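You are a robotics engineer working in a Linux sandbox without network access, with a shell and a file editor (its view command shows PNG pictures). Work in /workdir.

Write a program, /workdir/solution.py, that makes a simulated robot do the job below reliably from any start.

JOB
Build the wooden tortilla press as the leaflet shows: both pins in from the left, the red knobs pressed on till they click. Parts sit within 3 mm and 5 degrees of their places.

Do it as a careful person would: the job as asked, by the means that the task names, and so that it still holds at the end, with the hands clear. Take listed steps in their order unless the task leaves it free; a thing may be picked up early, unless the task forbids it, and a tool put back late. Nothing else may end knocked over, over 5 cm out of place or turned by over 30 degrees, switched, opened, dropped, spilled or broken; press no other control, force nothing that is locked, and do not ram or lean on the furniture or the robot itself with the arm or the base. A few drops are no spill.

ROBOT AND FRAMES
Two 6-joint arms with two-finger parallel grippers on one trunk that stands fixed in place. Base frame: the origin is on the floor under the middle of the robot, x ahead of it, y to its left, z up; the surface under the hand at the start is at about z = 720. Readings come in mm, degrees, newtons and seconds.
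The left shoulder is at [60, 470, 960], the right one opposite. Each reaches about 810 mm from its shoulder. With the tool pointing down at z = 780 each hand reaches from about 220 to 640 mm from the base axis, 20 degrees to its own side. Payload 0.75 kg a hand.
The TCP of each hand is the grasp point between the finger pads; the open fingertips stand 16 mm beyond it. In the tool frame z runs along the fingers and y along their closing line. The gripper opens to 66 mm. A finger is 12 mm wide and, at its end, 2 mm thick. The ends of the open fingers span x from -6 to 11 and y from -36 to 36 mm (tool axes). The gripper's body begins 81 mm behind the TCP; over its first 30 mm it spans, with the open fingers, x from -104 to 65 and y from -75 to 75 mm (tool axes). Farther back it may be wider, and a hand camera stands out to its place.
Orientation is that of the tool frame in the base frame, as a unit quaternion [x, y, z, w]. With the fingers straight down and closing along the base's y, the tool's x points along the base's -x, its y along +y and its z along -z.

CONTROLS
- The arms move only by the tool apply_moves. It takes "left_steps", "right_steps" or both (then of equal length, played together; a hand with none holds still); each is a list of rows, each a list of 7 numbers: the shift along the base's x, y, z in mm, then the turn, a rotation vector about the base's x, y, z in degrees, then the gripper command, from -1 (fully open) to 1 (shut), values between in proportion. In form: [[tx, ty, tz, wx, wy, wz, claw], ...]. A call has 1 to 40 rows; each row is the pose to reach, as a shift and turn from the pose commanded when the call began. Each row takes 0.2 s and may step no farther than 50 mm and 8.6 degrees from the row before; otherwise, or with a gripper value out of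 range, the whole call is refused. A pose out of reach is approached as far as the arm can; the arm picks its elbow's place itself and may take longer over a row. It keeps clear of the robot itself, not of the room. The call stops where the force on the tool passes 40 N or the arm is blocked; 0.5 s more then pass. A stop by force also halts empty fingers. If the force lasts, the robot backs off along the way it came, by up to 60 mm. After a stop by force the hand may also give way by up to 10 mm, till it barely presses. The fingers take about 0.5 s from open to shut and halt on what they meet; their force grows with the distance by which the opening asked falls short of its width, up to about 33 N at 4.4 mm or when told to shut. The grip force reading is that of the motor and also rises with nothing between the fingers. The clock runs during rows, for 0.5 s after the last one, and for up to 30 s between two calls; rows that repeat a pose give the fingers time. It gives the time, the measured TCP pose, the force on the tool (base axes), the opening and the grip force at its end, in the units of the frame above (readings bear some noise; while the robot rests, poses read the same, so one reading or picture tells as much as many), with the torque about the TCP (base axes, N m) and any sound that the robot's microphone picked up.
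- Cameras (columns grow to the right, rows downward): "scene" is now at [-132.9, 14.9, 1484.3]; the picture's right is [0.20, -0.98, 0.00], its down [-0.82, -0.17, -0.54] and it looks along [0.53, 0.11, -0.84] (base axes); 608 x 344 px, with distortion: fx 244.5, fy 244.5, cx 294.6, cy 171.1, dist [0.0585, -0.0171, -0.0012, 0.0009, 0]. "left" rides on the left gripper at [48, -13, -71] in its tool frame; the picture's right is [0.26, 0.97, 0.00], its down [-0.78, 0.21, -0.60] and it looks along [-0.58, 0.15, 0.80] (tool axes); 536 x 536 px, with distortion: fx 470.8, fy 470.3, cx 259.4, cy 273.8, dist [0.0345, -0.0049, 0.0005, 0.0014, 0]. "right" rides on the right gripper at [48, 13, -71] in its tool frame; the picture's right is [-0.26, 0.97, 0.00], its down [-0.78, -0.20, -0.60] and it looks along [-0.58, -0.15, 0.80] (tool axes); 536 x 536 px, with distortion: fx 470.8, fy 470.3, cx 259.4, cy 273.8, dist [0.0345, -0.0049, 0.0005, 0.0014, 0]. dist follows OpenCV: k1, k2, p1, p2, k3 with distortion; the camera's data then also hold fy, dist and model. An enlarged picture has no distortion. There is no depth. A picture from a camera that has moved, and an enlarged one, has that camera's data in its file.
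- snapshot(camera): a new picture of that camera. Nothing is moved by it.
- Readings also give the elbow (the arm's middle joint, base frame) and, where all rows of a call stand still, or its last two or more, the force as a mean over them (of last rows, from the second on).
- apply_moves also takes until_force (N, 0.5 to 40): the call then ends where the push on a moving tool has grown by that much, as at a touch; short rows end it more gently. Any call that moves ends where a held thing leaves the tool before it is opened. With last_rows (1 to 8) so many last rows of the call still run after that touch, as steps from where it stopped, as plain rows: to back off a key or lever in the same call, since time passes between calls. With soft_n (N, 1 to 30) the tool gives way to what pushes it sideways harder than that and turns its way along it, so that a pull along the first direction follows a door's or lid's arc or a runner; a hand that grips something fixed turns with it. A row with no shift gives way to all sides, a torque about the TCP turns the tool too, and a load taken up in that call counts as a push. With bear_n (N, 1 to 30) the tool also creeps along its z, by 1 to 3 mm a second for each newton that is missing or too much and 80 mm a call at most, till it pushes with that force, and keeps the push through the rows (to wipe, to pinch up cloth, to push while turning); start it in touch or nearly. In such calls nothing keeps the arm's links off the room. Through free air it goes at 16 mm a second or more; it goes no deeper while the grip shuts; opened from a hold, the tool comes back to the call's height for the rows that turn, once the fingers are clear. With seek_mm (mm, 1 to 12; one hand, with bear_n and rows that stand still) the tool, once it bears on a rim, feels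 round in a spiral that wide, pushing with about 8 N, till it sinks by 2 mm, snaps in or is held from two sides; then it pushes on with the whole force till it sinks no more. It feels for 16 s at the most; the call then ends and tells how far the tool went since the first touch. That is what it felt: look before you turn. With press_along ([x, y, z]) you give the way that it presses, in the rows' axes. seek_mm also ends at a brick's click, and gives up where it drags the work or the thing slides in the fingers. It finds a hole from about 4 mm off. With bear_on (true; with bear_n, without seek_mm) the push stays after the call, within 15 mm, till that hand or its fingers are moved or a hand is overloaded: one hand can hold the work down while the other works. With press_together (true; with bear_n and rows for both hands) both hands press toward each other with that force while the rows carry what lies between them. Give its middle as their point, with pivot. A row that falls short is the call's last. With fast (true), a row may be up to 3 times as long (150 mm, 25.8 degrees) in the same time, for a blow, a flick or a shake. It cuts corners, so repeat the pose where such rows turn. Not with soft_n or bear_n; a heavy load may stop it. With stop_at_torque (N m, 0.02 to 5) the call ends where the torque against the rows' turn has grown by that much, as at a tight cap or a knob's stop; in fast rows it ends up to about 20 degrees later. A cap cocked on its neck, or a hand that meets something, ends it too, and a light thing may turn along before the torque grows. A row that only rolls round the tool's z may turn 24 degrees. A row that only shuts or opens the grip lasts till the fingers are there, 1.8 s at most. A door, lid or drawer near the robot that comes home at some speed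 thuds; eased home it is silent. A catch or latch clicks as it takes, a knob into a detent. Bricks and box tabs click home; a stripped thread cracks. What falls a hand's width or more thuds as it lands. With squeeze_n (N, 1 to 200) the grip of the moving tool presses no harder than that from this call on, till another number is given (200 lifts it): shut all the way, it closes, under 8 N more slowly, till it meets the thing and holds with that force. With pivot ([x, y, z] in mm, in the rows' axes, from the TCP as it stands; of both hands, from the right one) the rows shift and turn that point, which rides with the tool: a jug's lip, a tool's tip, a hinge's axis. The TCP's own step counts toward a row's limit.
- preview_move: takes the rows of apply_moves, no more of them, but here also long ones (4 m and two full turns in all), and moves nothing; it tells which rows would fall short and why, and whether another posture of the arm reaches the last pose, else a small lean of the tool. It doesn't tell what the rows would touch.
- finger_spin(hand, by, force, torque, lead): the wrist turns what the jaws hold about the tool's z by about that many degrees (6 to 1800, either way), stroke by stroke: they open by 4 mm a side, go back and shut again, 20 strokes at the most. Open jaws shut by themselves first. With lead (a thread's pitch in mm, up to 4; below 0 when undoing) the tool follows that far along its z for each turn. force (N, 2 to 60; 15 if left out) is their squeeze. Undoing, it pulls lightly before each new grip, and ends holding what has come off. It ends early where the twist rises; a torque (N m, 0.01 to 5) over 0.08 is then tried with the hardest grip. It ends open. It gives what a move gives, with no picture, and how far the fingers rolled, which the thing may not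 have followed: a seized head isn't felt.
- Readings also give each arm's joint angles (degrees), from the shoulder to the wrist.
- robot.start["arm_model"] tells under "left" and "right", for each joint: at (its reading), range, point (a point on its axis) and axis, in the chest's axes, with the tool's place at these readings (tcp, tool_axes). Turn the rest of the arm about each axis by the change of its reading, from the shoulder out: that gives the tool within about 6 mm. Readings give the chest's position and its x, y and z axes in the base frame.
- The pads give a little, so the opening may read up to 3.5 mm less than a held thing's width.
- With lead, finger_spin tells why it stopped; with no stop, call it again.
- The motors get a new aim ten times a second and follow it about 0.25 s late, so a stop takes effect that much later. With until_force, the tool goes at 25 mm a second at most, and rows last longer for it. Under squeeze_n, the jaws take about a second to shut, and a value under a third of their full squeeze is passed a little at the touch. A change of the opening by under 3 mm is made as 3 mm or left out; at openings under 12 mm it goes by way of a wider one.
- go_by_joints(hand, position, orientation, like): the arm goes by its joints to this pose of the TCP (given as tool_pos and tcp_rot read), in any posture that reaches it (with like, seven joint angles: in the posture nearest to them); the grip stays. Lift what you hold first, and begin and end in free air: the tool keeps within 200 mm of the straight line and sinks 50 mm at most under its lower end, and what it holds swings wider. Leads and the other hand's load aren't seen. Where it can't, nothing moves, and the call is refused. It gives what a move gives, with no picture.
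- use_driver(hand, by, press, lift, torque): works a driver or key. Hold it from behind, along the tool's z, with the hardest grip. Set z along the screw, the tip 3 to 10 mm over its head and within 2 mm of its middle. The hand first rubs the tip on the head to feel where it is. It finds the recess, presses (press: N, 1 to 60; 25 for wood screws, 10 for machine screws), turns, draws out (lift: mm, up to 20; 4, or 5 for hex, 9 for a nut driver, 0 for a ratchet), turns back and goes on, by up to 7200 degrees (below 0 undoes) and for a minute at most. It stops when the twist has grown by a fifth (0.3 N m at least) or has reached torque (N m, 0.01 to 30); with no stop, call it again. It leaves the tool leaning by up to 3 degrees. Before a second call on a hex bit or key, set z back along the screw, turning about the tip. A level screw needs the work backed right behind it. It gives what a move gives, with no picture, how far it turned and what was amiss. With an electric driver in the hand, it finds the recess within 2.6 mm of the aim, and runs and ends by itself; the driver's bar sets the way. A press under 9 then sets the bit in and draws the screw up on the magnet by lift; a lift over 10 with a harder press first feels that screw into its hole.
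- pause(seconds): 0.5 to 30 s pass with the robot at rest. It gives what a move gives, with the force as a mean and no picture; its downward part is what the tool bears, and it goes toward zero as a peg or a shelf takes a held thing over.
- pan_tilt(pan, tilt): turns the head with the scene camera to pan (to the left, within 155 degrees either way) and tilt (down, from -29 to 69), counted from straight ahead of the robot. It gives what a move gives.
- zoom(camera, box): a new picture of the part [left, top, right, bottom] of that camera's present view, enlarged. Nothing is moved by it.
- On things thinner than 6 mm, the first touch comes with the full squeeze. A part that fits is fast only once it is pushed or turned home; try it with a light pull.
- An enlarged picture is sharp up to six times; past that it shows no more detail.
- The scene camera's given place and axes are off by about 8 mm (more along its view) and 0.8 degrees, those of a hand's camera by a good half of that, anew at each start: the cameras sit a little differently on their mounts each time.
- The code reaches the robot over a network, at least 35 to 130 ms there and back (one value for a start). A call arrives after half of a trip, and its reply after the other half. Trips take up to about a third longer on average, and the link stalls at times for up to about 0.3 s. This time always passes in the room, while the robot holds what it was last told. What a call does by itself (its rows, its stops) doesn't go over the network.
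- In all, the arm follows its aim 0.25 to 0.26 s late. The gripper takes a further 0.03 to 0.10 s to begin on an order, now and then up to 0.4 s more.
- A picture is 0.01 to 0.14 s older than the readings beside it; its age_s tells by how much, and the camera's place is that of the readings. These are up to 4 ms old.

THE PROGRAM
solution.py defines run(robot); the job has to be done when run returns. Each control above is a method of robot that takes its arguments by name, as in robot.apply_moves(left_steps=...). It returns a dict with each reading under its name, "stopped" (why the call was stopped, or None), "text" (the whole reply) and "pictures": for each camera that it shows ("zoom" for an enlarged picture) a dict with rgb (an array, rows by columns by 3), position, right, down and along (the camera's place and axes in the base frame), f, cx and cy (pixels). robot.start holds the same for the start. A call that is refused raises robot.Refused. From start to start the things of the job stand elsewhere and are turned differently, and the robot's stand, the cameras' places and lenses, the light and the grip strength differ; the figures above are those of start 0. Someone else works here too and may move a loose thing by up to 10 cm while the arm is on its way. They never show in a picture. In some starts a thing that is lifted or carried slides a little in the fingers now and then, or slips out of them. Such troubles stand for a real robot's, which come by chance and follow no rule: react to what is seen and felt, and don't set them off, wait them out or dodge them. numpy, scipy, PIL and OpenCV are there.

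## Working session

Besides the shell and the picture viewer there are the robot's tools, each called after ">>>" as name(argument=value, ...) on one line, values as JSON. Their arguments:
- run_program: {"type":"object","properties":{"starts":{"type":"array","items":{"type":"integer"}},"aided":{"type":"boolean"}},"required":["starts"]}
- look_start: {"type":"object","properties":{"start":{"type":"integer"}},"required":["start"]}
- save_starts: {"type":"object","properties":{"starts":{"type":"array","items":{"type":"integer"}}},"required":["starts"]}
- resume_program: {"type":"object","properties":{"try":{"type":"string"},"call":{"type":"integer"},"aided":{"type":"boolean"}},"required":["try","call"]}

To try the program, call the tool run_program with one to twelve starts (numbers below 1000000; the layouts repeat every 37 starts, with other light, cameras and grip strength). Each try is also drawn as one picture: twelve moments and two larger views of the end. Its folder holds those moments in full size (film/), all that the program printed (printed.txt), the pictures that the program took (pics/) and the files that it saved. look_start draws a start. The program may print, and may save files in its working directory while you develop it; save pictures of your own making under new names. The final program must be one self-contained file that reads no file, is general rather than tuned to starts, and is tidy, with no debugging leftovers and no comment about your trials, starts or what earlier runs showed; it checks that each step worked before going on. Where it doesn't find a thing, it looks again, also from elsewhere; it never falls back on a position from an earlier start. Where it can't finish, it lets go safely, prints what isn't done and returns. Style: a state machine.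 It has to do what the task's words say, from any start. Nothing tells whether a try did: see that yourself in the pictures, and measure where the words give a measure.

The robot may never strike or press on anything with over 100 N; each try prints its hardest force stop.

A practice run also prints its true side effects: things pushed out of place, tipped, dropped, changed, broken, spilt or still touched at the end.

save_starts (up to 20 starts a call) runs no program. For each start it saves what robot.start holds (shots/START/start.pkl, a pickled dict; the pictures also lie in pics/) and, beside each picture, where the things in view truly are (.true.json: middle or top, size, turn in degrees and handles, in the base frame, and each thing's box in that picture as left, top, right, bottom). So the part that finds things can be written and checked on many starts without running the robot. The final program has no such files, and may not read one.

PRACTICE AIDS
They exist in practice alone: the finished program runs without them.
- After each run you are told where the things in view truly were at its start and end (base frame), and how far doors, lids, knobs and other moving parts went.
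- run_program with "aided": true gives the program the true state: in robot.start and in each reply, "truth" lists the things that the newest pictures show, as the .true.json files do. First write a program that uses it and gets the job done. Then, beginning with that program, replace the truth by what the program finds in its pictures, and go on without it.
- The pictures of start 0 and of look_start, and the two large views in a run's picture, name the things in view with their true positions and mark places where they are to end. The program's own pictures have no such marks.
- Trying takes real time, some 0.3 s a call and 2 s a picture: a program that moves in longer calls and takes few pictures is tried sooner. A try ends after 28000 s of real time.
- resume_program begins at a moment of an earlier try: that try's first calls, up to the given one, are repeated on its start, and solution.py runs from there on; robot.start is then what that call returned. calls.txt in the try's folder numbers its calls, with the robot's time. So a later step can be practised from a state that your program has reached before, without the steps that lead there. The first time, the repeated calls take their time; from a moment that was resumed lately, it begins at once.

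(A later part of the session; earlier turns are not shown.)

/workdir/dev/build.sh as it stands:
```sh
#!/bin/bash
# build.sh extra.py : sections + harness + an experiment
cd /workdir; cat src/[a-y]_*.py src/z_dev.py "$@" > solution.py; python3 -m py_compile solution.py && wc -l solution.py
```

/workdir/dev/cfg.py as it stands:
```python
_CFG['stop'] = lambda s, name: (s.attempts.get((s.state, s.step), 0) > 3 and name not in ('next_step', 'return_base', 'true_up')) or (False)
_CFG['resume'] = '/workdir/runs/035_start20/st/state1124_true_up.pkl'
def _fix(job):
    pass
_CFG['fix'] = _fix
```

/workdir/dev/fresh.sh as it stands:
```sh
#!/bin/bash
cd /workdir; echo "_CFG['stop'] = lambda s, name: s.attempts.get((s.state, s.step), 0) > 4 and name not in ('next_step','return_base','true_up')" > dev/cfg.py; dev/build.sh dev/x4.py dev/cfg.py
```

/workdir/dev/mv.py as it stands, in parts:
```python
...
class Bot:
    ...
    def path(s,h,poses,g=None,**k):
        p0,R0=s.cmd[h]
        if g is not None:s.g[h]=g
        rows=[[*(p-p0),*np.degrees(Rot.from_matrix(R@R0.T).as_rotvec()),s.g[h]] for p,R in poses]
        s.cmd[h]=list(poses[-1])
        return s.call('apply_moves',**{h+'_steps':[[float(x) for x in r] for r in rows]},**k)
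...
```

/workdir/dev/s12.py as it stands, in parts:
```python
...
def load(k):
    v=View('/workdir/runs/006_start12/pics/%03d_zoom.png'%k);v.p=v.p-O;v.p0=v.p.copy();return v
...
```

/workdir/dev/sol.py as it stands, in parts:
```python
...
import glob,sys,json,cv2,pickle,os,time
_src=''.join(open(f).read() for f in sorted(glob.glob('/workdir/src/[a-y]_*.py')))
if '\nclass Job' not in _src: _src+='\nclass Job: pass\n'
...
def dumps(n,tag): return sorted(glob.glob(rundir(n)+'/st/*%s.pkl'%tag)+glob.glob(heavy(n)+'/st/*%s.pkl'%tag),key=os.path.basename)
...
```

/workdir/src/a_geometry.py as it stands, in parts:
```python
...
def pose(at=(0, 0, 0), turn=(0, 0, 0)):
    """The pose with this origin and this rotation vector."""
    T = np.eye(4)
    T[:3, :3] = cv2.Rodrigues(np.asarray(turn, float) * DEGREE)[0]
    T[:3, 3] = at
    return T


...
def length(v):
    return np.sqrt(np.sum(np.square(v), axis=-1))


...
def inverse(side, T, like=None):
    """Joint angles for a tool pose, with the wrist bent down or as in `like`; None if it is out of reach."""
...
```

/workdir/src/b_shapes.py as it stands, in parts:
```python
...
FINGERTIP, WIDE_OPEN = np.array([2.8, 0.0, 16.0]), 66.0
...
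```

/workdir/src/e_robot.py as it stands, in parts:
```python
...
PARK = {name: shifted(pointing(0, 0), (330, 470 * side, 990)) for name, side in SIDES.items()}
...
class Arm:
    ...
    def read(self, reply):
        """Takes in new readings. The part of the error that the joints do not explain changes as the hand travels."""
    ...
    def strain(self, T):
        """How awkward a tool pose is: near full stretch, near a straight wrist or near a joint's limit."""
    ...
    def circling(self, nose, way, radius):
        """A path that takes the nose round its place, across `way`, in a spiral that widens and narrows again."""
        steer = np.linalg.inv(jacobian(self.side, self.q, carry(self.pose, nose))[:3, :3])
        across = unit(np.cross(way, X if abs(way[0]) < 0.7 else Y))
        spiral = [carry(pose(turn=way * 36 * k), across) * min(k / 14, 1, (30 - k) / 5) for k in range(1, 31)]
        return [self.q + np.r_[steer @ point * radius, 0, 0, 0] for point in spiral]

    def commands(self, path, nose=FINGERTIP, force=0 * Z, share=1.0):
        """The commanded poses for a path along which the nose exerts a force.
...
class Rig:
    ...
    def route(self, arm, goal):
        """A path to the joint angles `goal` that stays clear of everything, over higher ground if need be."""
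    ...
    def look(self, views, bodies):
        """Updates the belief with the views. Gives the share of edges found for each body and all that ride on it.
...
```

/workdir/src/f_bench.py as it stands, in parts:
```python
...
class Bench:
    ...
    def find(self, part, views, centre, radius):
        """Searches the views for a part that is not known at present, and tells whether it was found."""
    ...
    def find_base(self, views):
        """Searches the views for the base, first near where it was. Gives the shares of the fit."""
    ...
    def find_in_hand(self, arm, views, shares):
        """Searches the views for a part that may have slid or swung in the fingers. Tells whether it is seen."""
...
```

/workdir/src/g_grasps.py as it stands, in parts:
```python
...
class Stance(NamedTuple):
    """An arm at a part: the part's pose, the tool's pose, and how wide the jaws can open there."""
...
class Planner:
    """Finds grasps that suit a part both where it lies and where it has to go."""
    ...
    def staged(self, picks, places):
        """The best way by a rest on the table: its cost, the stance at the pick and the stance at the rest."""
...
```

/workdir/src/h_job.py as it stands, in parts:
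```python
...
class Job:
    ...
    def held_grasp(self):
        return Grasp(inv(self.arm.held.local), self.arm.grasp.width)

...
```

```bash
cd /workdir/src; diff -r -U1 ../dev/src_036 . | grep -v '^diff\|^---\|^+++\|^@@' | grep -v '"""' | cut -c1-150 | head -420
```

```text
     heading = np.arctan2(wrist[1], wrist[0]) / DEGREE
-    rise = (np.arcsin(wrist[2] / span) + np.arccos((UPPER_ARM**2 + span**2 - FOREARM**2) / (2 * UPPER_ARM * span))) / DEGREE
+    slant = np.arccos((UPPER_ARM**2 + span**2 - FOREARM**2) / (2 * UPPER_ARM * span))
+    rise = (np.arcsin(wrist[2] / span) + slant) / DEGREE
     bend = 180 - np.arccos((UPPER_ARM**2 + FOREARM**2 - span**2) / (2 * UPPER_ARM * FOREARM)) / DEGREE
             out = across * np.cos(angle) + np.cross(normal, across) * np.sin(angle)
-            self.rows.append([*np.add(centre, radius * out), *np.cross(normal, out), *normal, *(out if rim else normal), 0, ridge])
+            point, face = np.add(centre, radius * out), out if rim else normal
+            self.rows.append([*point, *np.cross(normal, out), *normal, *face, 0, ridge])
         return self
         offset[inner] = unit(self.outward[inner])
-        return self.points + offset * self.radii[:, None], ~self.outward.any(axis=1) | (np.maximum(facing1, facing2) > 0.1)
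+        facing = ~self.outward.any(axis=1) | (np.maximum(facing1, facing2) > 0.1)
+        return self.points + offset * self.radii[:, None], facing
 
                 cross = (bounds + margin - 0.1 - 0.45 * radius - points[near] @ normals.T) / rate
-                hidden[near] |= np.where(rate > 0, cross, 1).min(axis=1).clip(max=1) > np.where(rate < 0, cross, 0).max(axis=1).clip(min=0)
+                enter, leave = np.where(rate < 0, cross, 0).max(axis=1), np.where(rate > 0, cross, 1).min(axis=1)
+                hidden[near] |= leave.clip(max=1) > enter.clip(min=0)
         return hidden
 def lever_shape():
-    shape = Shape(3.0).box((-115, -12, -12), (49.3, 12, 12), 1.9).box((49.3, -12, -12), (115, 12, 12), 5.0, without=[-X])
+    shape = Shape(3.0).box((-115, -12, -12), (49.3, 12, 12), 1.9)
+    shape.box((49.3, -12, -12), (115, 12, 12), 5.0, without=[-X])
     return shape.ring(LEVER_HOLE + 12 * Y, Y, 6).ring(LEVER_HOLE - 12 * Y, -Y, 6)
     T = np.eye(4)
-    T[:3, :3] = Rotation.from_matrix(np.array([picture[key] for key in ("right", "down", "along")], float).T).as_matrix()
+    axes = np.array([picture[key] for key in ("right", "down", "along")], float)
+    T[:3, :3] = Rotation.from_matrix(axes.T).as_matrix()
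     T[:3, 3] = picture["position"]
             at = pixels[:, None] + steps[:, None] * normals[:, None] + aside * (normals[:, ::-1] * (1, -1))[:, None]
-            profile = profile + cv2.remap(self.tone, at.astype(np.float32), None, cv2.INTER_LINEAR, borderMode=cv2.BORDER_REPLICATE) / 3
+            tones = cv2.remap(self.tone, at.astype(np.float32), None, cv2.INTER_LINEAR, borderMode=cv2.BORDER_REPLICATE)
+            profile = profile + tones / 3
         strength = length(profile[:, 4:-2] - profile[:, 2:-4])
-        strength[ridges] = (profile[ridges, 6:] + profile[ridges, :-6] - 2 * profile[ridges, 3:-3]).mean(axis=2).clip(min=0)
+        troughs = profile[ridges, 6:] + profile[ridges, :-6] - 2 * profile[ridges, 3:-3]
+        strength[ridges] = troughs.mean(axis=2).clip(min=0)
         steps = steps[4:-4]
         before, here, after = before[rows, best], here[rows, best], after[rows, best]
-        offsets = steps[best] + np.clip(0.25 * (before - after) / np.minimum(before - 2 * here + after, -1e-9), -0.5, 0.5)
+        curvature = np.minimum(before - 2 * here + after, -1e-9)
+        offsets = steps[best] + np.clip(0.25 * (before - after) / curvature, -0.5, 0.5)
         return offsets, (merit[rows, best] > 0) * here**4 / (here**4 + 0.014**4)
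         if level not in self.maps:
-            tone = cv2.GaussianBlur(cv2.resize(self.tone, None, fx=shrink, fy=shrink, interpolation=cv2.INTER_AREA), (0, 0), 1.0)
+            tone = cv2.resize(self.tone, None, fx=shrink, fy=shrink, interpolation=cv2.INTER_AREA)
+            tone = cv2.GaussianBlur(tone, (0, 0), 1.0)
             gx, gy = cv2.Sobel(tone, -1, 1, 0) / 8, cv2.Sobel(tone, -1, 0, 1) / 8
             xx, xy, yy = (gx * gx).sum(axis=2), (gx * gy).sum(axis=2), (gy * gy).sum(axis=2)
-            self.maps[level] = np.array([
-                cv2.GaussianBlur(((xx * np.cos(a) ** 2 + xy * np.sin(2 * a) + yy * np.sin(a) ** 2) / (xx + yy + 1e-4)) ** 4, (0, 0), 1.0)
-                for a in np.arange(12) * np.pi / 12], np.float32)
+            shares = [(xx * np.cos(a) ** 2 + xy * np.sin(2 * a) + yy * np.sin(a) ** 2) / (xx + yy + 1e-4)
+                      for a in np.arange(12) * np.pi / 12]
+            self.maps[level] = np.array([cv2.GaussianBlur(share**4, (0, 0), 1.0) for share in shares], np.float32)
         table = self.maps[level]
         if colour not in self.maps:
-            hue, saturation, value = cv2.split(cv2.cvtColor(cv2.GaussianBlur(self.rgb.astype(np.float32) / 255, (0, 0), 1.0), cv2.COLOR_RGB2HSV))
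+            smooth = cv2.GaussianBlur(self.rgb.astype(np.float32) / 255, (0, 0), 1.0)
+            hue, saturation, value = cv2.split(cv2.cvtColor(smooth, cv2.COLOR_RGB2HSV))
             hue = (hue + 180) % 360 - 180
                 "brown": lambda: band(hue, 16, 31, 4) * band(saturation, 0.36, 2, 0.1) * band(value, 0.12, 2, 0.06),
-                "maroon": lambda: band(hue, -10, 18.5, 4) * band(saturation, 0.33, 2, 0.1) * band(value, 0.06, 0.8, 0.06),
+                "maroon": lambda: (band(hue, -10, 18.5, 4) * band(saturation, 0.33, 2, 0.1)
+                                   * band(value, 0.06, 0.8, 0.06)),
                 "red": lambda: band(hue, -20, 12, 6) * band(saturation, 0.5, 2, 0.1) * band(value, 0.25, 2, 0.1),
                 "green": lambda: band(hue, 85, 160, 10) * band(saturation, 0.3, 2, 0.1),
-                "dark": lambda: band(value / np.percentile(value, 75), -1, 0.66, 0.12) * band(saturation, -1, 0.55, 0.1),
+                "dark": lambda: (band(value / np.percentile(value, 75), -1, 0.66, 0.12)
+                                 * band(saturation, -1, 0.55, 0.1)),
                 "black": lambda: band(value, -1, 0.3, 0.1)}[colour]()
     def align(self, points, normals, doubt):
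         middle, every = points.mean(axis=0), max(1, len(points) // 220)
             for part in np.array_split(np.arange(len(guesses)), len(guesses) // 1000 + 1):
-                pixels = self.project(points + guesses[part, None, :3] + np.cross(guesses[part, None, 3:] * DEGREE, points - middle))
+                shifts, turns = guesses[part, None, :3], guesses[part, None, 3:] * DEGREE
+                pixels = self.project(points + shifts + np.cross(turns, points - middle))
                 merit[part] += np.mean(self.inside(pixels, 0) * (self.outlines(pixels, normals, shrink) - 0.15), axis=1)
             near = np.linalg.inv(prior + metric / scatter**2 * 3)
-            guesses = np.vstack([best, best.repeat(40, axis=0) + random.multivariate_normal(np.zeros(6), (near + near.T) / 2, 40 * len(best))])
+            steps = random.multivariate_normal(np.zeros(6), (near + near.T) / 2, 40 * len(best))
+            guesses = np.vstack([best, best.repeat(40, axis=0) + steps])
         return pose(middle + best[0, :3], best[0, 3:]) @ pose(-middle)
-        root = np.diag(deviations) if frame is None else np.linalg.solve(twist_map(body.pose), twist_map(frame) * deviations)
+        root = np.diag(deviations)
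+        if frame is not None:
+            root = np.linalg.solve(twist_map(body.pose), twist_map(frame) * deviations)
         self.cov[body.slot, body.slot] += root @ root.T
             points = carry(body.pose, points)
-            chosen = np.flatnonzero(chosen & view.inside(view.project(points)) & (carry(inv(view.pose), points)[:, 2] > 30))
+            ahead = carry(inv(view.pose), points)[:, 2] > 30
+            chosen = np.flatnonzero(chosen & ahead & view.inside(view.project(points)))
             facing[body] = (chosen, points[chosen])
         hidden = dict(zip(facing, np.split(hidden, np.cumsum([len(chosen) for chosen, _ in facing.values()])[:-1])))
-        shown = {body: chosen if body.kind == "finger" else chosen[~hidden[body]] for body, (chosen, _) in facing.items()}
+        shown = {body: chosen if body.kind == "finger" else chosen[~hidden[body]]
+                 for body, (chosen, _) in facing.items()}
         return {body: chosen for body, chosen in shown.items() if len(chosen) >= 6}
             doubt = self.doubt(max(group, key=lambda body: len(shown[body])), view.camera, points.mean(axis=0))
-            motions.update(dict.fromkeys(group, view.align(points, normals, scope**2 * doubt + np.diag(spread(0.6, 0.2) ** 2))))
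+            motion = view.align(points, normals, scope**2 * doubt + np.diag(spread(0.6, 0.2) ** 2))
+            motions.update(dict.fromkeys(group, motion))
         return motions
         noise = np.hypot(0.6, 0.15 * scale)
-        weights = trust / (1 + (offsets / max(reach / 3, noise)) ** 2) ** 2 * min(1.0, shape.step * scale / 4) / noise**2
+        density = min(1.0, shape.step * scale / 4)
+        weights = trust / (1 + (offsets / max(reach / 3, noise)) ** 2) ** 2 * density / noise**2
         slopes = view.slopes(points, normals)
             pixels, shown = self.shows(view, points)
-            match = np.max([view.colours(pixels + aside, colour) for colour in PATCHES[kind] for aside in grid((-4, -4), (4, 4), 4)], axis=0)
+            match = np.max([view.colours(pixels + aside, colour)
+                            for colour in PATCHES[kind] for aside in grid((-4, -4), (4, 4), 4)], axis=0)
             support, doubt = support + shown * match, doubt + shown * (1 - match)
         self.points = np.vstack([carry(T, SHAPES[kind].skin) for kind, T in pieces]).astype(np.float32)
-        self.margins = np.concatenate([np.full(len(SHAPES[kind].skin), MARGINS.get(kind, 0), np.float32) for kind, _ in pieces])
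+        self.margins = np.concatenate([np.full(len(SHAPES[kind].skin), MARGINS.get(kind, 0), np.float32)
+                                       for kind, _ in pieces])
         self.low, self.high = self.points.min(axis=0) - 45, self.points.max(axis=0) + 45
             return np.inf
-        return np.sum(np.clip([(66 - q[2]) / 15, (40 - q[4]) / 15, *(25 - margins) / 12], 0, None) ** 2) + (q[3] / 120) ** 2 + (q[5] / 150) ** 2
+        excess = np.clip([(66 - q[2]) / 15, (40 - q[4]) / 15, *(25 - margins) / 12], 0, None)
+        return np.sum(excess**2) + (q[3] / 120) ** 2 + (q[5] / 150) ** 2
 
     def circling(self, nose, way, radius):
         steer = np.linalg.inv(jacobian(self.side, self.q, carry(self.pose, nose))[:3, :3])
         across = unit(np.cross(way, X if abs(way[0]) < 0.7 else Y))
-        return [self.q + np.r_[steer @ carry(pose(turn=way * 36 * k), across) * radius * min(k / 14, 1, (30 - k) / 5), 0, 0, 0]
-                for k in range(1, 31)]
+        spiral = [carry(pose(turn=way * 36 * k), across) * min(k / 14, 1, (30 - k) / 5) for k in range(1, 31)]
+        return [self.q + np.r_[steer @ point * radius, 0, 0, 0] for point in spiral]
 
         torques = force @ jacobian(self.side, self.q, carry(self.pose, nose))[:3] / DEGREE / 1000
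-        middle, half = self.lead.mean(axis=1) + torques / self.STIFFNESS, share * (self.lead[:, 1] - self.lead[:, 0]) / 2
+        middle = self.lead.mean(axis=1) + torques / self.STIFFNESS
+        half = share * (self.lead[:, 1] - self.lead[:, 0]) / 2
         for q in path:
-        self.lead_doubt += np.array([0.06, 0.6, 0.4, 0.08, 0.15, 0.05])[:, None, None] ** 2 * min(share, 1) * [[1, 0.5], [0.5, 1]]
+        drift = np.array([0.06, 0.6, 0.4, 0.08, 0.15, 0.05])
+        self.lead_doubt += drift[:, None, None] ** 2 * min(share, 1) * [[1, 0.5], [0.5, 1]]
 
             gain = doubt[way] / (doubt[way, way] + (0.08, 0.12, 0.14, 0.25, 0.25, 0.25)[joint] ** 2)
-            surprise, most = self.command[joint] - self.q[joint] - self.lead[joint, way], (0.5, 1.5, 1.0, 1.2, 1.2, 1.2)[joint]
+            surprise = self.command[joint] - self.q[joint] - self.lead[joint, way]
+            most = (0.5, 1.5, 1.0, 1.2, 1.2, 1.2)[joint]
             self.lead[joint] += gain * np.clip(surprise, -most, most)
         self.left, self.right = self.arms
-        self.lenses = {name: {key: picture[key] for key in ("f", "cx", "cy", "dist")} | {"size": picture["rgb"].shape[1::-1]}
+        self.lenses = {name: {"size": picture["rgb"].shape[1::-1]}
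+                       | {key: picture[key] for key in ("f", "cx", "cy", "dist")}
                        for name, picture in robot.start["pictures"].items()}
             try:
-                self.call("go_by_joints", hand=arm.name, position=arm.aim[:3, 3].tolist(), like=np.insert(q, 2, 0).tolist(),
+                self.call("go_by_joints", hand=arm.name, like=np.insert(q, 2, 0).tolist(),
+                          position=arm.aim[:3, 3].tolist(),
                           orientation=Rotation.from_matrix(arm.aim[:3, :3]).as_quat().tolist())
             goal = {arm: poses[min(k, len(poses) - 1)] for arm, poses in plans.items()}
-            parts = 1 + int(max(max(distance / 48, angle / 8.3) for distance, angle in (apart(last[arm], goal[arm]) for arm in plans)))
+            strides = [apart(last[arm], goal[arm]) for arm in plans]
+            parts = 1 + int(max(max(distance / 48, angle / 8.3) for distance, angle in strides))
             for arm in plans:
         for first in range(0, max(map(len, rows.values())), 40):
-            reply = self.call("apply_moves", **{arm.name + "_steps": arm.rows(rows[arm][first:first + 40]) for arm in plans})
+            steps = {arm.name + "_steps": arm.rows(rows[arm][first:first + 40]) for arm in plans}
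+            reply = self.call("apply_moves", **steps)
             if reply["stopped"] or "out of reach" in reply["text"]:
     def move(self, paths, pushes=None):
         pushes = pushes or {}
-        done = self.send({arm: (poses := arm.commands(path, *pushes.get(arm, ()))) + poses[-1:] for arm, path in paths.items()})
+        plans = {arm: arm.commands(path, *pushes.get(arm, ())) for arm, path in paths.items()}
+        done = self.send({arm: poses + poses[-1:] for arm, poses in plans.items()})
         for arm in paths:
     def settle(self, arm, T, nose=FINGERTIP, tolerance=1.0, way=0 * Z, free=True):
+
+        Errors along `way` count less. A tool that is not free may be in touch with something.
         if apart(arm.pose, T)[0] > 12:
             path = arm.correction(T, nose, slack)
-            if length(miss - 0.7 * (miss @ way) * way) < tolerance * (1 + turn / 8) and np.all(path[-1][3:] == arm.q[3:]):
+            wrist_rests = np.all(path[-1][3:] == arm.q[3:])
+            if wrist_rests and length(miss - 0.7 * (miss @ way) * way) < tolerance * (1 + turn / 8):
                 break
 
-        The force added rises from `first` to `most` newtons as needed; an arm that has arrived relaxes, lest it creep on.
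-        Gives the distance that is still lacking.
+        The force added rises from `first` to `most` newtons as needed; an arm that has arrived relaxes, lest it
+        creep on. Gives the distance that is still lacking.
< truncated lines 187-225 >
+              "pin": turns_about(Y, 24), "knob": turns_about(Y, 24), "lid": [pose()], "base": [pose()]}
 UPWARD = {"block": [Z, X, Y, -Z], "post": [Z, X, Y, -Z], "lid": [Z], "lever": [Z, Y], "bar": [Z, Y], "base": [Z],
     period = 360 / sum(np.allclose(carry(S, up), up) for S in SYMMETRIES[kind])
-    return [pose(turn=heading * Z) @ T for heading in np.linspace(0, period, int(np.ceil(period / step)), endpoint=False)]
+    headings = np.linspace(0, period, int(np.ceil(period / step)), endpoint=False)
+    return [pose(turn=heading * Z) @ T for heading in headings]
 
 
-    It rides on the near brackets with its far edge on the board, and tips on the way till its near edge is on the table.
+    It rides on the near brackets with its far edge on the board, then tips till its near edge is on the table.
 
-TRACK = (-185, -150, -112, -90, -70, -55, -46, -39, -32, -25, -18, -11, -5, -1.5, -0.5, 0.5)  # the base's stops on its way back
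+TRACK = (-185, -150, -112, -90, -70, -55, -46, -39, -32, -25, -18, -11, -5, -1.5, -0.5, 0.5)  # the base's stops
 ASKEW = np.array([-15.0, 4.0])  # how far its near and its far end are aside as it comes up to the far brackets
         self.rig, self.room = rig, rig.room
-        self.board = belief.add(Body("board", rig.room, pose((560, 0, TABLE_Z + BOARD_THICKNESS))), spread((45, 45, 3), (0.2, 0.2, 2)))
-        self.base = belief.add(Body("base", self.board, pose(BASE_THICKNESS * Z)), spread((0.8, 0.8, 0.1), (0.05, 0.05, 0.4)))
+        self.board = belief.add(Body("board", rig.room, pose((560, 0, TABLE_Z + BOARD_THICKNESS))),
+                                spread((45, 45, 3), (0.2, 0.2, 2)))
+        self.base = belief.add(Body("base", self.board, pose(BASE_THICKNESS * Z)),
+                               spread((0.8, 0.8, 0.1), (0.05, 0.05, 0.4)))
         for kind in ("leaflet", "shirt"):
     def base_corners(self):
         corners = carry(self.base.local, [(120, 85, -BASE_THICKNESS), (120, -85, -BASE_THICKNESS)])[:, 0] - BRACKET_END
     def course(self):
 
-        The far brackets leave a millimetre of play. So the base comes up askew and one corner goes in with room to spare.
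-        Then it swings straight, its far end bearing on that corner's bracket, while the other corner goes in.
+        The far brackets leave a millimetre of play. So the base comes up askew and one corner goes in with room to
+        spare. Then it swings straight, its far end bearing on that corner's bracket, while the other corner goes in.
     def hitch(self, slack):
         side, leading, trailing = self.base_corners()
         if trailing >= 3 and far < 5:
-            return (0, 0.0) if abs(near) > slack + np.interp(self.along, (-25, -5, -1.5, 0), (14, 2.2, 1.3, 0.3)) else None
+            room = np.interp(self.along, (-25, -5, -1.5, 0), (14, 2.2, 1.3, 0.3))
+            return (0, 0.0) if abs(near) > slack + room else None
         if leading > 1.5:
     def fit(self, views):
-        return self.rig.look(views, self.things + [finger for arm in self.rig.arms if arm.gap > 15 for finger in arm.fingers])
+        fingers = [finger for arm in self.rig.arms if arm.gap > 15 for finger in arm.fingers]
+        return self.rig.look(views, self.things + fingers)
 
     def floors(self, spots):
         origins, depth = np.c_[spots, np.full(len(spots), TABLE_Z + 200)], np.full(len(spots), 205.0)
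         inner = list(PATCHES[kind].values())[0].mean(axis=0)
-        for (spots, tilt), up in itertools.product(self.floors(grid(centre[:2] - radius, centre[:2] + radius, step)), UPWARD[kind]):
+        floors = self.floors(grid(centre[:2] - radius, centre[:2] + radius, step))
+        for (spots, tilt), up in itertools.product(floors, UPWARD[kind]):
             poses = [tilt @ T for T in resting_poses(kind, up, step / SHAPES[kind].size / DEGREE) if len(spots)]
         core = carry(T, (shape.skin + shape.middle) / 2)
-        return any(SHAPES[other.kind].gap(carry(inv(other.pose), core)) < 0 for other in self.things if other not in (self.board, body))
+        others = [other for other in self.things if other not in (self.board, body)]
+        return any(SHAPES[other.kind].gap(carry(inv(other.pose), core)) < 0 for other in others)
 
     def merit(self, body, views, shares, sight=0.1):
         merit, seen = Search(self.belief, views, [body], 1.2).weigh(body, shares.get(body, 0))
     def choose(self, body, views, guesses, parent, least):
         belief, judge = self.belief, Search(self.belief, views, [body], 1.2)
             merit, seen = judge.weigh(body, counts[:, 0] @ counts[:, 1] / max(counts[:, 0].sum(), 1))
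-            if merit > max(best[0], least * seen) and seen > 0.3 and not (parent is self.board and self.overlaps(body, body.pose)):
+            better = merit > max(best[0], least * seen) and seen > 0.3
+            if better and not (parent is self.board and self.overlaps(body, body.pose)):
                 best = (merit, belief.save())
         poses = distinct(part.kind, (T for T in poses if not self.overlaps(part, T)), 3 * coarse, 25)
-        flat, leaning = spread((coarse, coarse, 0.6 * tilt), (tilt, tilt, 6)), spread((2 * coarse, 2 * coarse, 8), (12, 12, 9))
-        return any(self.choose(part, views, [(T, deviations, pose(carry(T, shape.middle))) for T in poses[:count]], self.board, least)
-                   for deviations, count in ((flat, 7), (leaning, 3)))
+        flat = spread((coarse, coarse, 0.6 * tilt), (tilt, tilt, 6))
+        leaning = spread((2 * coarse, 2 * coarse, 8), (12, 12, 9))
+        rounds = [[(T, deviations, pose(carry(T, shape.middle))) for T in poses[:count]]
+                  for deviations, count in ((flat, 7), (leaning, 3))]
+        return any(self.choose(part, views, guesses, self.board, least) for guesses in rounds)
 
     def fit_base(self, views, guesses, least):
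         saved, best = self.belief.save(), (least, None, None)
         near = [(self.base.pose, scale * spread((1, 1.3, 0.3), (0.4, 0.3, 0.5))) for scale in (0.5, 3, 8)]
+        wide = spread((4, 4, 2), (1, 2.5, 2))
         shares = (self.fit_base(views, near, 0.6)
-                  or self.fit_base(views, [(T, spread((4, 4, 2), (1, 2.5, 2))) for T in self.base_guesses(views)[:4]], 0.72))
+                  or self.fit_base(views, [(T, wide) for T in self.base_guesses(views)[:4]], 0.72))
         if not shares:
     def find_in_hand(self, arm, views, shares):
         part, pads, found = arm.held, arm.pose @ pose(FINGERTIP - 6 * Z), []
             found += [(merit[i], shifted(T, slides[i])) for i in np.argsort(-merit)[:3]]
-        pinched = [T for _, T in sorted(found, key=lambda guess: -guess[0]) if SHAPES[part.kind].gap((inv(T) @ pads)[None, :3, 3]) < 8]
-        guesses = [(T, spread((2.5, 0.4, 2.5), (0.8, 3.5, 0.8)), pads) for T in [part.pose, *distinct(part.kind, pinched, 7, 10)[:3]]]
+        poses = [T for _, T in sorted(found, key=lambda guess: -guess[0])]
+        pinched = [T for T in poses if SHAPES[part.kind].gap((inv(T) @ pads)[None, :3, 3]) < 8]
+        deviations = spread((2.5, 0.4, 2.5), (0.8, 3.5, 0.8))
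+        guesses = [(T, deviations, pads) for T in [part.pose, *distinct(part.kind, pinched, 7, 10)[:3]]]
         present = self.merit(part, views, shares)
-        return self.choose(part, views, guesses, arm.tool, max(0.3, present + 0.08)) or present > 0.3 or shares.get(part, 0) > 0.5
+        return (self.choose(part, views, guesses, arm.tool, max(0.3, present + 0.08))
+                or present > 0.3 or shares.get(part, 0) > 0.5)
 # Where a part can be pinched: the closing axis, the width, the point between the pads, and how poor a hold that is.
-GRIPS = {"block": [(X, 32, (0, 0, 28), 0), (Y, 22, (0, 0, 28), 0.5), (Z, 58, (0, 0, 15), 3), (X, 32, (0, 0, 8), 6), (Y, 22, (0, 0, 8), 6)],
+GRIPS = {"block": [(X, 32, (0, 0, 28), 0), (Y, 22, (0, 0, 28), 0.5), (Z, 58, (0, 0, 15), 3),
+                   (X, 32, (0, 0, 8), 6), (Y, 22, (0, 0, 8), 6)],
          "post": [(X, 32, (0, 0, 52), 0), (Y, 30, (0, 0, 48), 0.3)],
 # about its own x, and their cost.
-SKEWS = [(0, 0, 0), *((sign * yaw, sign * tilt, cost) for yaw, tilt, cost in ((15, 0, 2.5), (30, 0, 6), (0, 10, 4)) for sign in (1, -1))]
+SKEWS = [(0, 0, 0), *((sign * yaw, sign * tilt, cost)
+                      for yaw, tilt, cost in ((15, 0, 2.5), (30, 0, 6), (0, 10, 4)) for sign in (1, -1))]
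 # The tool's angles round the closing axis, and their cost. Those in between serve at the edge of the reach.
-ANGLES = [*((angle, 0) for angle in range(0, 360, 15)), *((angle + more, 3) for angle in range(45, 360, 90) for more in (-6, 6))]
+ANGLES = [*((angle, 0) for angle in range(0, 360, 15)),
+          *((angle + more, 3) for angle in range(45, 360, 90) for more in (-6, 6))]
 LIFTS = [40 * Z, 18 * Z]
-# The tool's rotations for a push with the fingertips, and those that set the flat of a finger upright and facing a side.
-POKES = [pointing(*angles) for angles in itertools.product(range(0, 360, 15), (10, 14, 18, 24, 32, 45, 58), range(0, 360, 15))]
-FLATS = {side: [turned(-lean * Y, -23 * side * X) @ pointing(0, 0, roll) for lean in range(0, 50, 5) for roll in (0, 180)]
-         for side in SIDES.values()}
+# The tool's rotations for a push with the fingertips, and for one with the flat of a finger, upright, from either side.
+POKES = [pointing(heading, lean, roll)
+         for heading in range(0, 360, 15) for lean in (10, 14, 18, 24, 32, 45, 58) for roll in range(0, 360, 15)]
+FLATS = {side: [turned(-lean * Y, -23 * side * X) @ pointing(0, 0, roll)
+                for lean in range(0, 50, 5) for roll in (0, 180)] for side in SIDES.values()}
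 
             seen.add(family)
-            found += [Grasp(T @ pose(depth * Z - FINGERTIP), width, cost + extra + (11 - depth) / 5, family) for depth in (11, 8, 5.5, 3.5, 1.5)]
+            found += [Grasp(T @ pose(depth * Z - FINGERTIP), width, cost + extra + (11 - depth) / 5, family)
+                      for depth in (11, 8, 5.5, 3.5, 1.5)]
     return found
 def standoff(kind, T):
     points = carry(inv(T), SHAPES[kind].skin)
     def stance(self, arm, grasp, T, offsets, skews=SKEWS[:1], least=1.8):
         options, best = [], None
     def rests(self):
         board, rolls = self.bench.board, self.kind in ("pin", "knob")
             variants = [T @ S for S in SYMMETRIES[self.kind][::max(1, len(SYMMETRIES[self.kind]) // 8)]]
-            efforts = [min(self.effort(group[0].arm, V @ group[0].grasp.pose, LIFTS) for V in variants) for group in groups]
-            return sorted(((group[0].price + effort, group) for group, effort in zip(groups, efforts)), key=lambda leg: leg[0])
+            efforts = [min(self.effort(group[0].arm, V @ group[0].grasp.pose, LIFTS) for V in variants)
+                       for group in groups]
+            return sorted(((group[0].price + effort, group) for group, effort in zip(groups, efforts)),
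+                          key=lambda leg: leg[0])
 
 def touching(rig, arm, body, point, way, ahead, keep_off, rotations):
     hand, target = empty_hand(arm.name, 0), Cluster([(body.kind, body.pose)])
         T = shifted(T, -back * way)
-        room = min([clutter.clearance(hand, T), *(fixed.clearance(hand, shifted(T, ahead * k / 5)) for k in range(1, 6) if ahead.any())])
+        onward = [fixed.clearance(hand, shifted(T, ahead * k / 5)) for k in range(1, 6) if ahead.any()]
+        room = min([clutter.clearance(hand, T), *onward])
         if back < 15 and room > 0.5 and clutter.clearance(hand, shifted(T, -6 * way)) > -1:
 # The point of a part that later parts have to meet.
-MEETINGS = {"block": BLOCK_HOLE, "post": POST_HOLE, "lid": np.array([-25.0, 0, 38]), "lever": LEVER_HOLE, "pin": -PIN_LENGTH * Y}
+MEETINGS = {"block": BLOCK_HOLE, "post": POST_HOLE, "lid": np.array([-25.0, 0, 38]), "lever": LEVER_HOLE,
+            "pin": -PIN_LENGTH * Y}
 
 DRAWN_EDGE = 255.0  # the base's near edge comes this far toward the robot
-ATTEMPTS = 8
-# Where on the table, in the board's axes, a missing part is searched for, and how far forward and inward the camera looks.
+# Where, in the board's axes, a missing part is searched for, and how far forward and inward the camera looks.
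 REGIONS = [(20, 330, 10), (0, -220, 10), (-200, 170, 0), (-200, -170, 0), (-60, 0, 20), (-190, 400, 0), (-190, -400, 0)]
 
+# How often a state may be entered for one step of the leaflet before it is given up.
+USUAL_ATTEMPTS, ATTEMPTS = 8, {State.NEXT_STEP: 24, State.RETURN_BASE: 24, State.TRUE_UP: 16}
+
+
 class Job:
     def run(self):
-        # For each state: its work, the state to go on with after trouble, and the one to go on with when it is given up.
+        # For each state: its work, the state that follows trouble, and the one that follows when it is given up.
         table = {State.SURVEY: (self.survey, State.SURVEY, State.REPORT),
             self.attempts[key] += 1
-            if self.attempts[key] > ATTEMPTS * {State.NEXT_STEP: 3, State.RETURN_BASE: 3, State.TRUE_UP: 2}.get(self.state, 1):
+            if self.attempts[key] > ATTEMPTS.get(self.state, USUAL_ATTEMPTS):
                 self.state = give_up
     def look(self, at, arms=None, width=260):
         views = [self.rig.shoot(arm, at, width) for arm in (None, *(self.eyes if arms is None else arms))]
     def look_at_base(self, at, moved):
         self.loosen_press(moved)
                 self.belief.loosen(part, spread(1.5, 1.5))
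-            if step.kind != "pin" and step not in pinned | self.clicked and self.bench.merit(part, views, shares, 1) < -0.1:
+            loose = step.kind != "pin" and step not in pinned | self.clicked
+            if loose and self.bench.merit(part, views, shares, 1) < -0.1:
                 self.find_nearby(part, views)
         for part in parts:
-            part.known = part.known or self.bench.find_in_stock(part, views) or self.bench.find(part, views, centre, radius)
+            if not part.known and not self.bench.find_in_stock(part, views):
+                self.bench.find(part, views, centre, radius)
 
                 before = part.pose
-                distance, angle = mismatch(part.kind, before, part.pose) if self.bench.find_again(part, views) else (np.inf, 0)
+                found = self.bench.find_again(part, views)
+                distance, angle = mismatch(part.kind, before, part.pose) if found else (np.inf, 0)
                 same = same and distance < 4 and angle < 5
 
-        A part that has gone missing is searched for where it was, so that no hand runs into it; if the step needs it, all over.
+        A part that has gone missing is searched for where it was, so that no hand runs into it, and all over if the
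+        step needs it.
         for part in self.bench.parts:
-            if not part.known and part in parts and mismatch(part.kind, part.pose, seat)[0] < length(mating.gates[0]) + 30:
+            lost = not part.known and part in parts
+            if lost and mismatch(part.kind, part.pose, seat)[0] < length(mating.gates[0]) + 30:
```

```bash
cd /workdir/dev; cat > t_reg.py <<'E'
import sys
src=sys.argv[1]
code=open('/workdir/dev/sol.py').read().replace('/workdir/src/[a-y]',src+'/[a-y]')
import types; m=types.ModuleType('sol'); sys.modules['sol']=m; exec(code,m.__dict__); globals().update(m.__dict__)
fs=[f for f in dumps('35_23','') if '/look' in f]
for f in fs[3:200:24]:
    j,views,bodies,aa,k,_=pickle.load(open(f,'rb')); sh=j.rig.look(views,bodies); out=[os.path.basename(f),j.base.pose[:3,3],sum(sh.values())]
    arm=j.arm
    if arm.held and len(views)>1:
        out+=[j.bench.find_in_hand(arm,views,sh),arm.held.at,np.array(arm.circling(FINGERTIP,Z,2)).sum(),arm.strain(arm.pose)]
        hold=[Stance(0.0,arm,j.held_grasp(),arm.held.pose,arm.pose,0.0)]; out.append(Planner(j.rig,j.bench,arm.held).staged(hold,[])[0])
    elif len(views)>1:
        p=[p for p in j.bench.parts if p.root is j.rig.room and p.parent is j.bench.board]
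        if p:
            p=min(p,key=lambda p:length(p.at-arm.pose[:3,3])); p.known=False; c=p.middle; out+=[p.kind,j.bench.find(p,views,c,60),p.at]
        try: out.append(sum(j.bench.find_base(views).values()))
        except Trouble as e: out.append(e)
    out.append(np.array(j.rig.route(arm,inverse(arm.side,PARK[arm.name]))).sum())
    out.append(sum(T.sum() for T in arm.commands([arm.q+1])))
    print(*out)
E
python3 t_reg.py /workdir/dev/src_036 > /tmp/r_old.txt 2>&1 & python3 t_reg.py /workdir/src > /tmp/r_new.txt 2>&1; wait; cat /tmp/r_new.txt | cut -c1-220; diff /tmp/r_old.txt /tmp/r_new.txt && echo same
```

```text
look0030_004.pkl [537.27 -43.1  757.05] 7.460305818936791 bar False [498.78 371.23 736.2 ] 7.548191757594284 180.0 3549.2483827901297
look0158_028.pkl [375.23 -38.58 761.54] 7.556045079276854 True [439.22 251.94 789.04] 4490.735911943268 0.1598360670018175 2.359473757027526 2982.309113664831 3035.5073844397793
look0306_052.pkl [374.59 -38.74 763.21] 10.62419465592719 True [477.37  83.52 800.67] 4470.501550532335 0.41395576374237514 0.8382127412227763 3799.151846381328 2727.9484416502564
look0427_076.pkl [374.25 -39.44 763.55] 10.742630326129916 lever True [ 538.74 -236.58  742.67] 10.767936338171673 4213.693772834862 2135.887720404219
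look0565_100.pkl [374.27 -39.2  763.14] 10.766296046433622 True [269.43   8.1  814.94] 6580.098721122735 0.18644397727648554 0.6071496517325876 4572.719791211052 2210.064636015607
look0699_124.pkl [450.16 -35.13 765.43] 11.608816513218404 8331.091952057059 1923.7830018370562
look0778_148.pkl [540.86 -41.63 759.27] 11.393153680329421 5837.548074123448 2093.5723907437505
same
```

```bash
cd /workdir; rm -rf dev/src_036; cp -r src dev/src_037; dev/fresh.sh; cat dev/cfg.py; df -h /tmp /workdir | cat
```

```text
2834 solution.py
_CFG['stop'] = lambda s, name: s.attempts.get((s.state, s.step), 0) > 4 and name not in ('next_step','return_base','true_up')
Filesystem      Size  Used Avail Use% Mounted on
/dev/vda        252G  8.9G   73G  11% /
/dev/vda        252G  8.9G   73G  11% /
```

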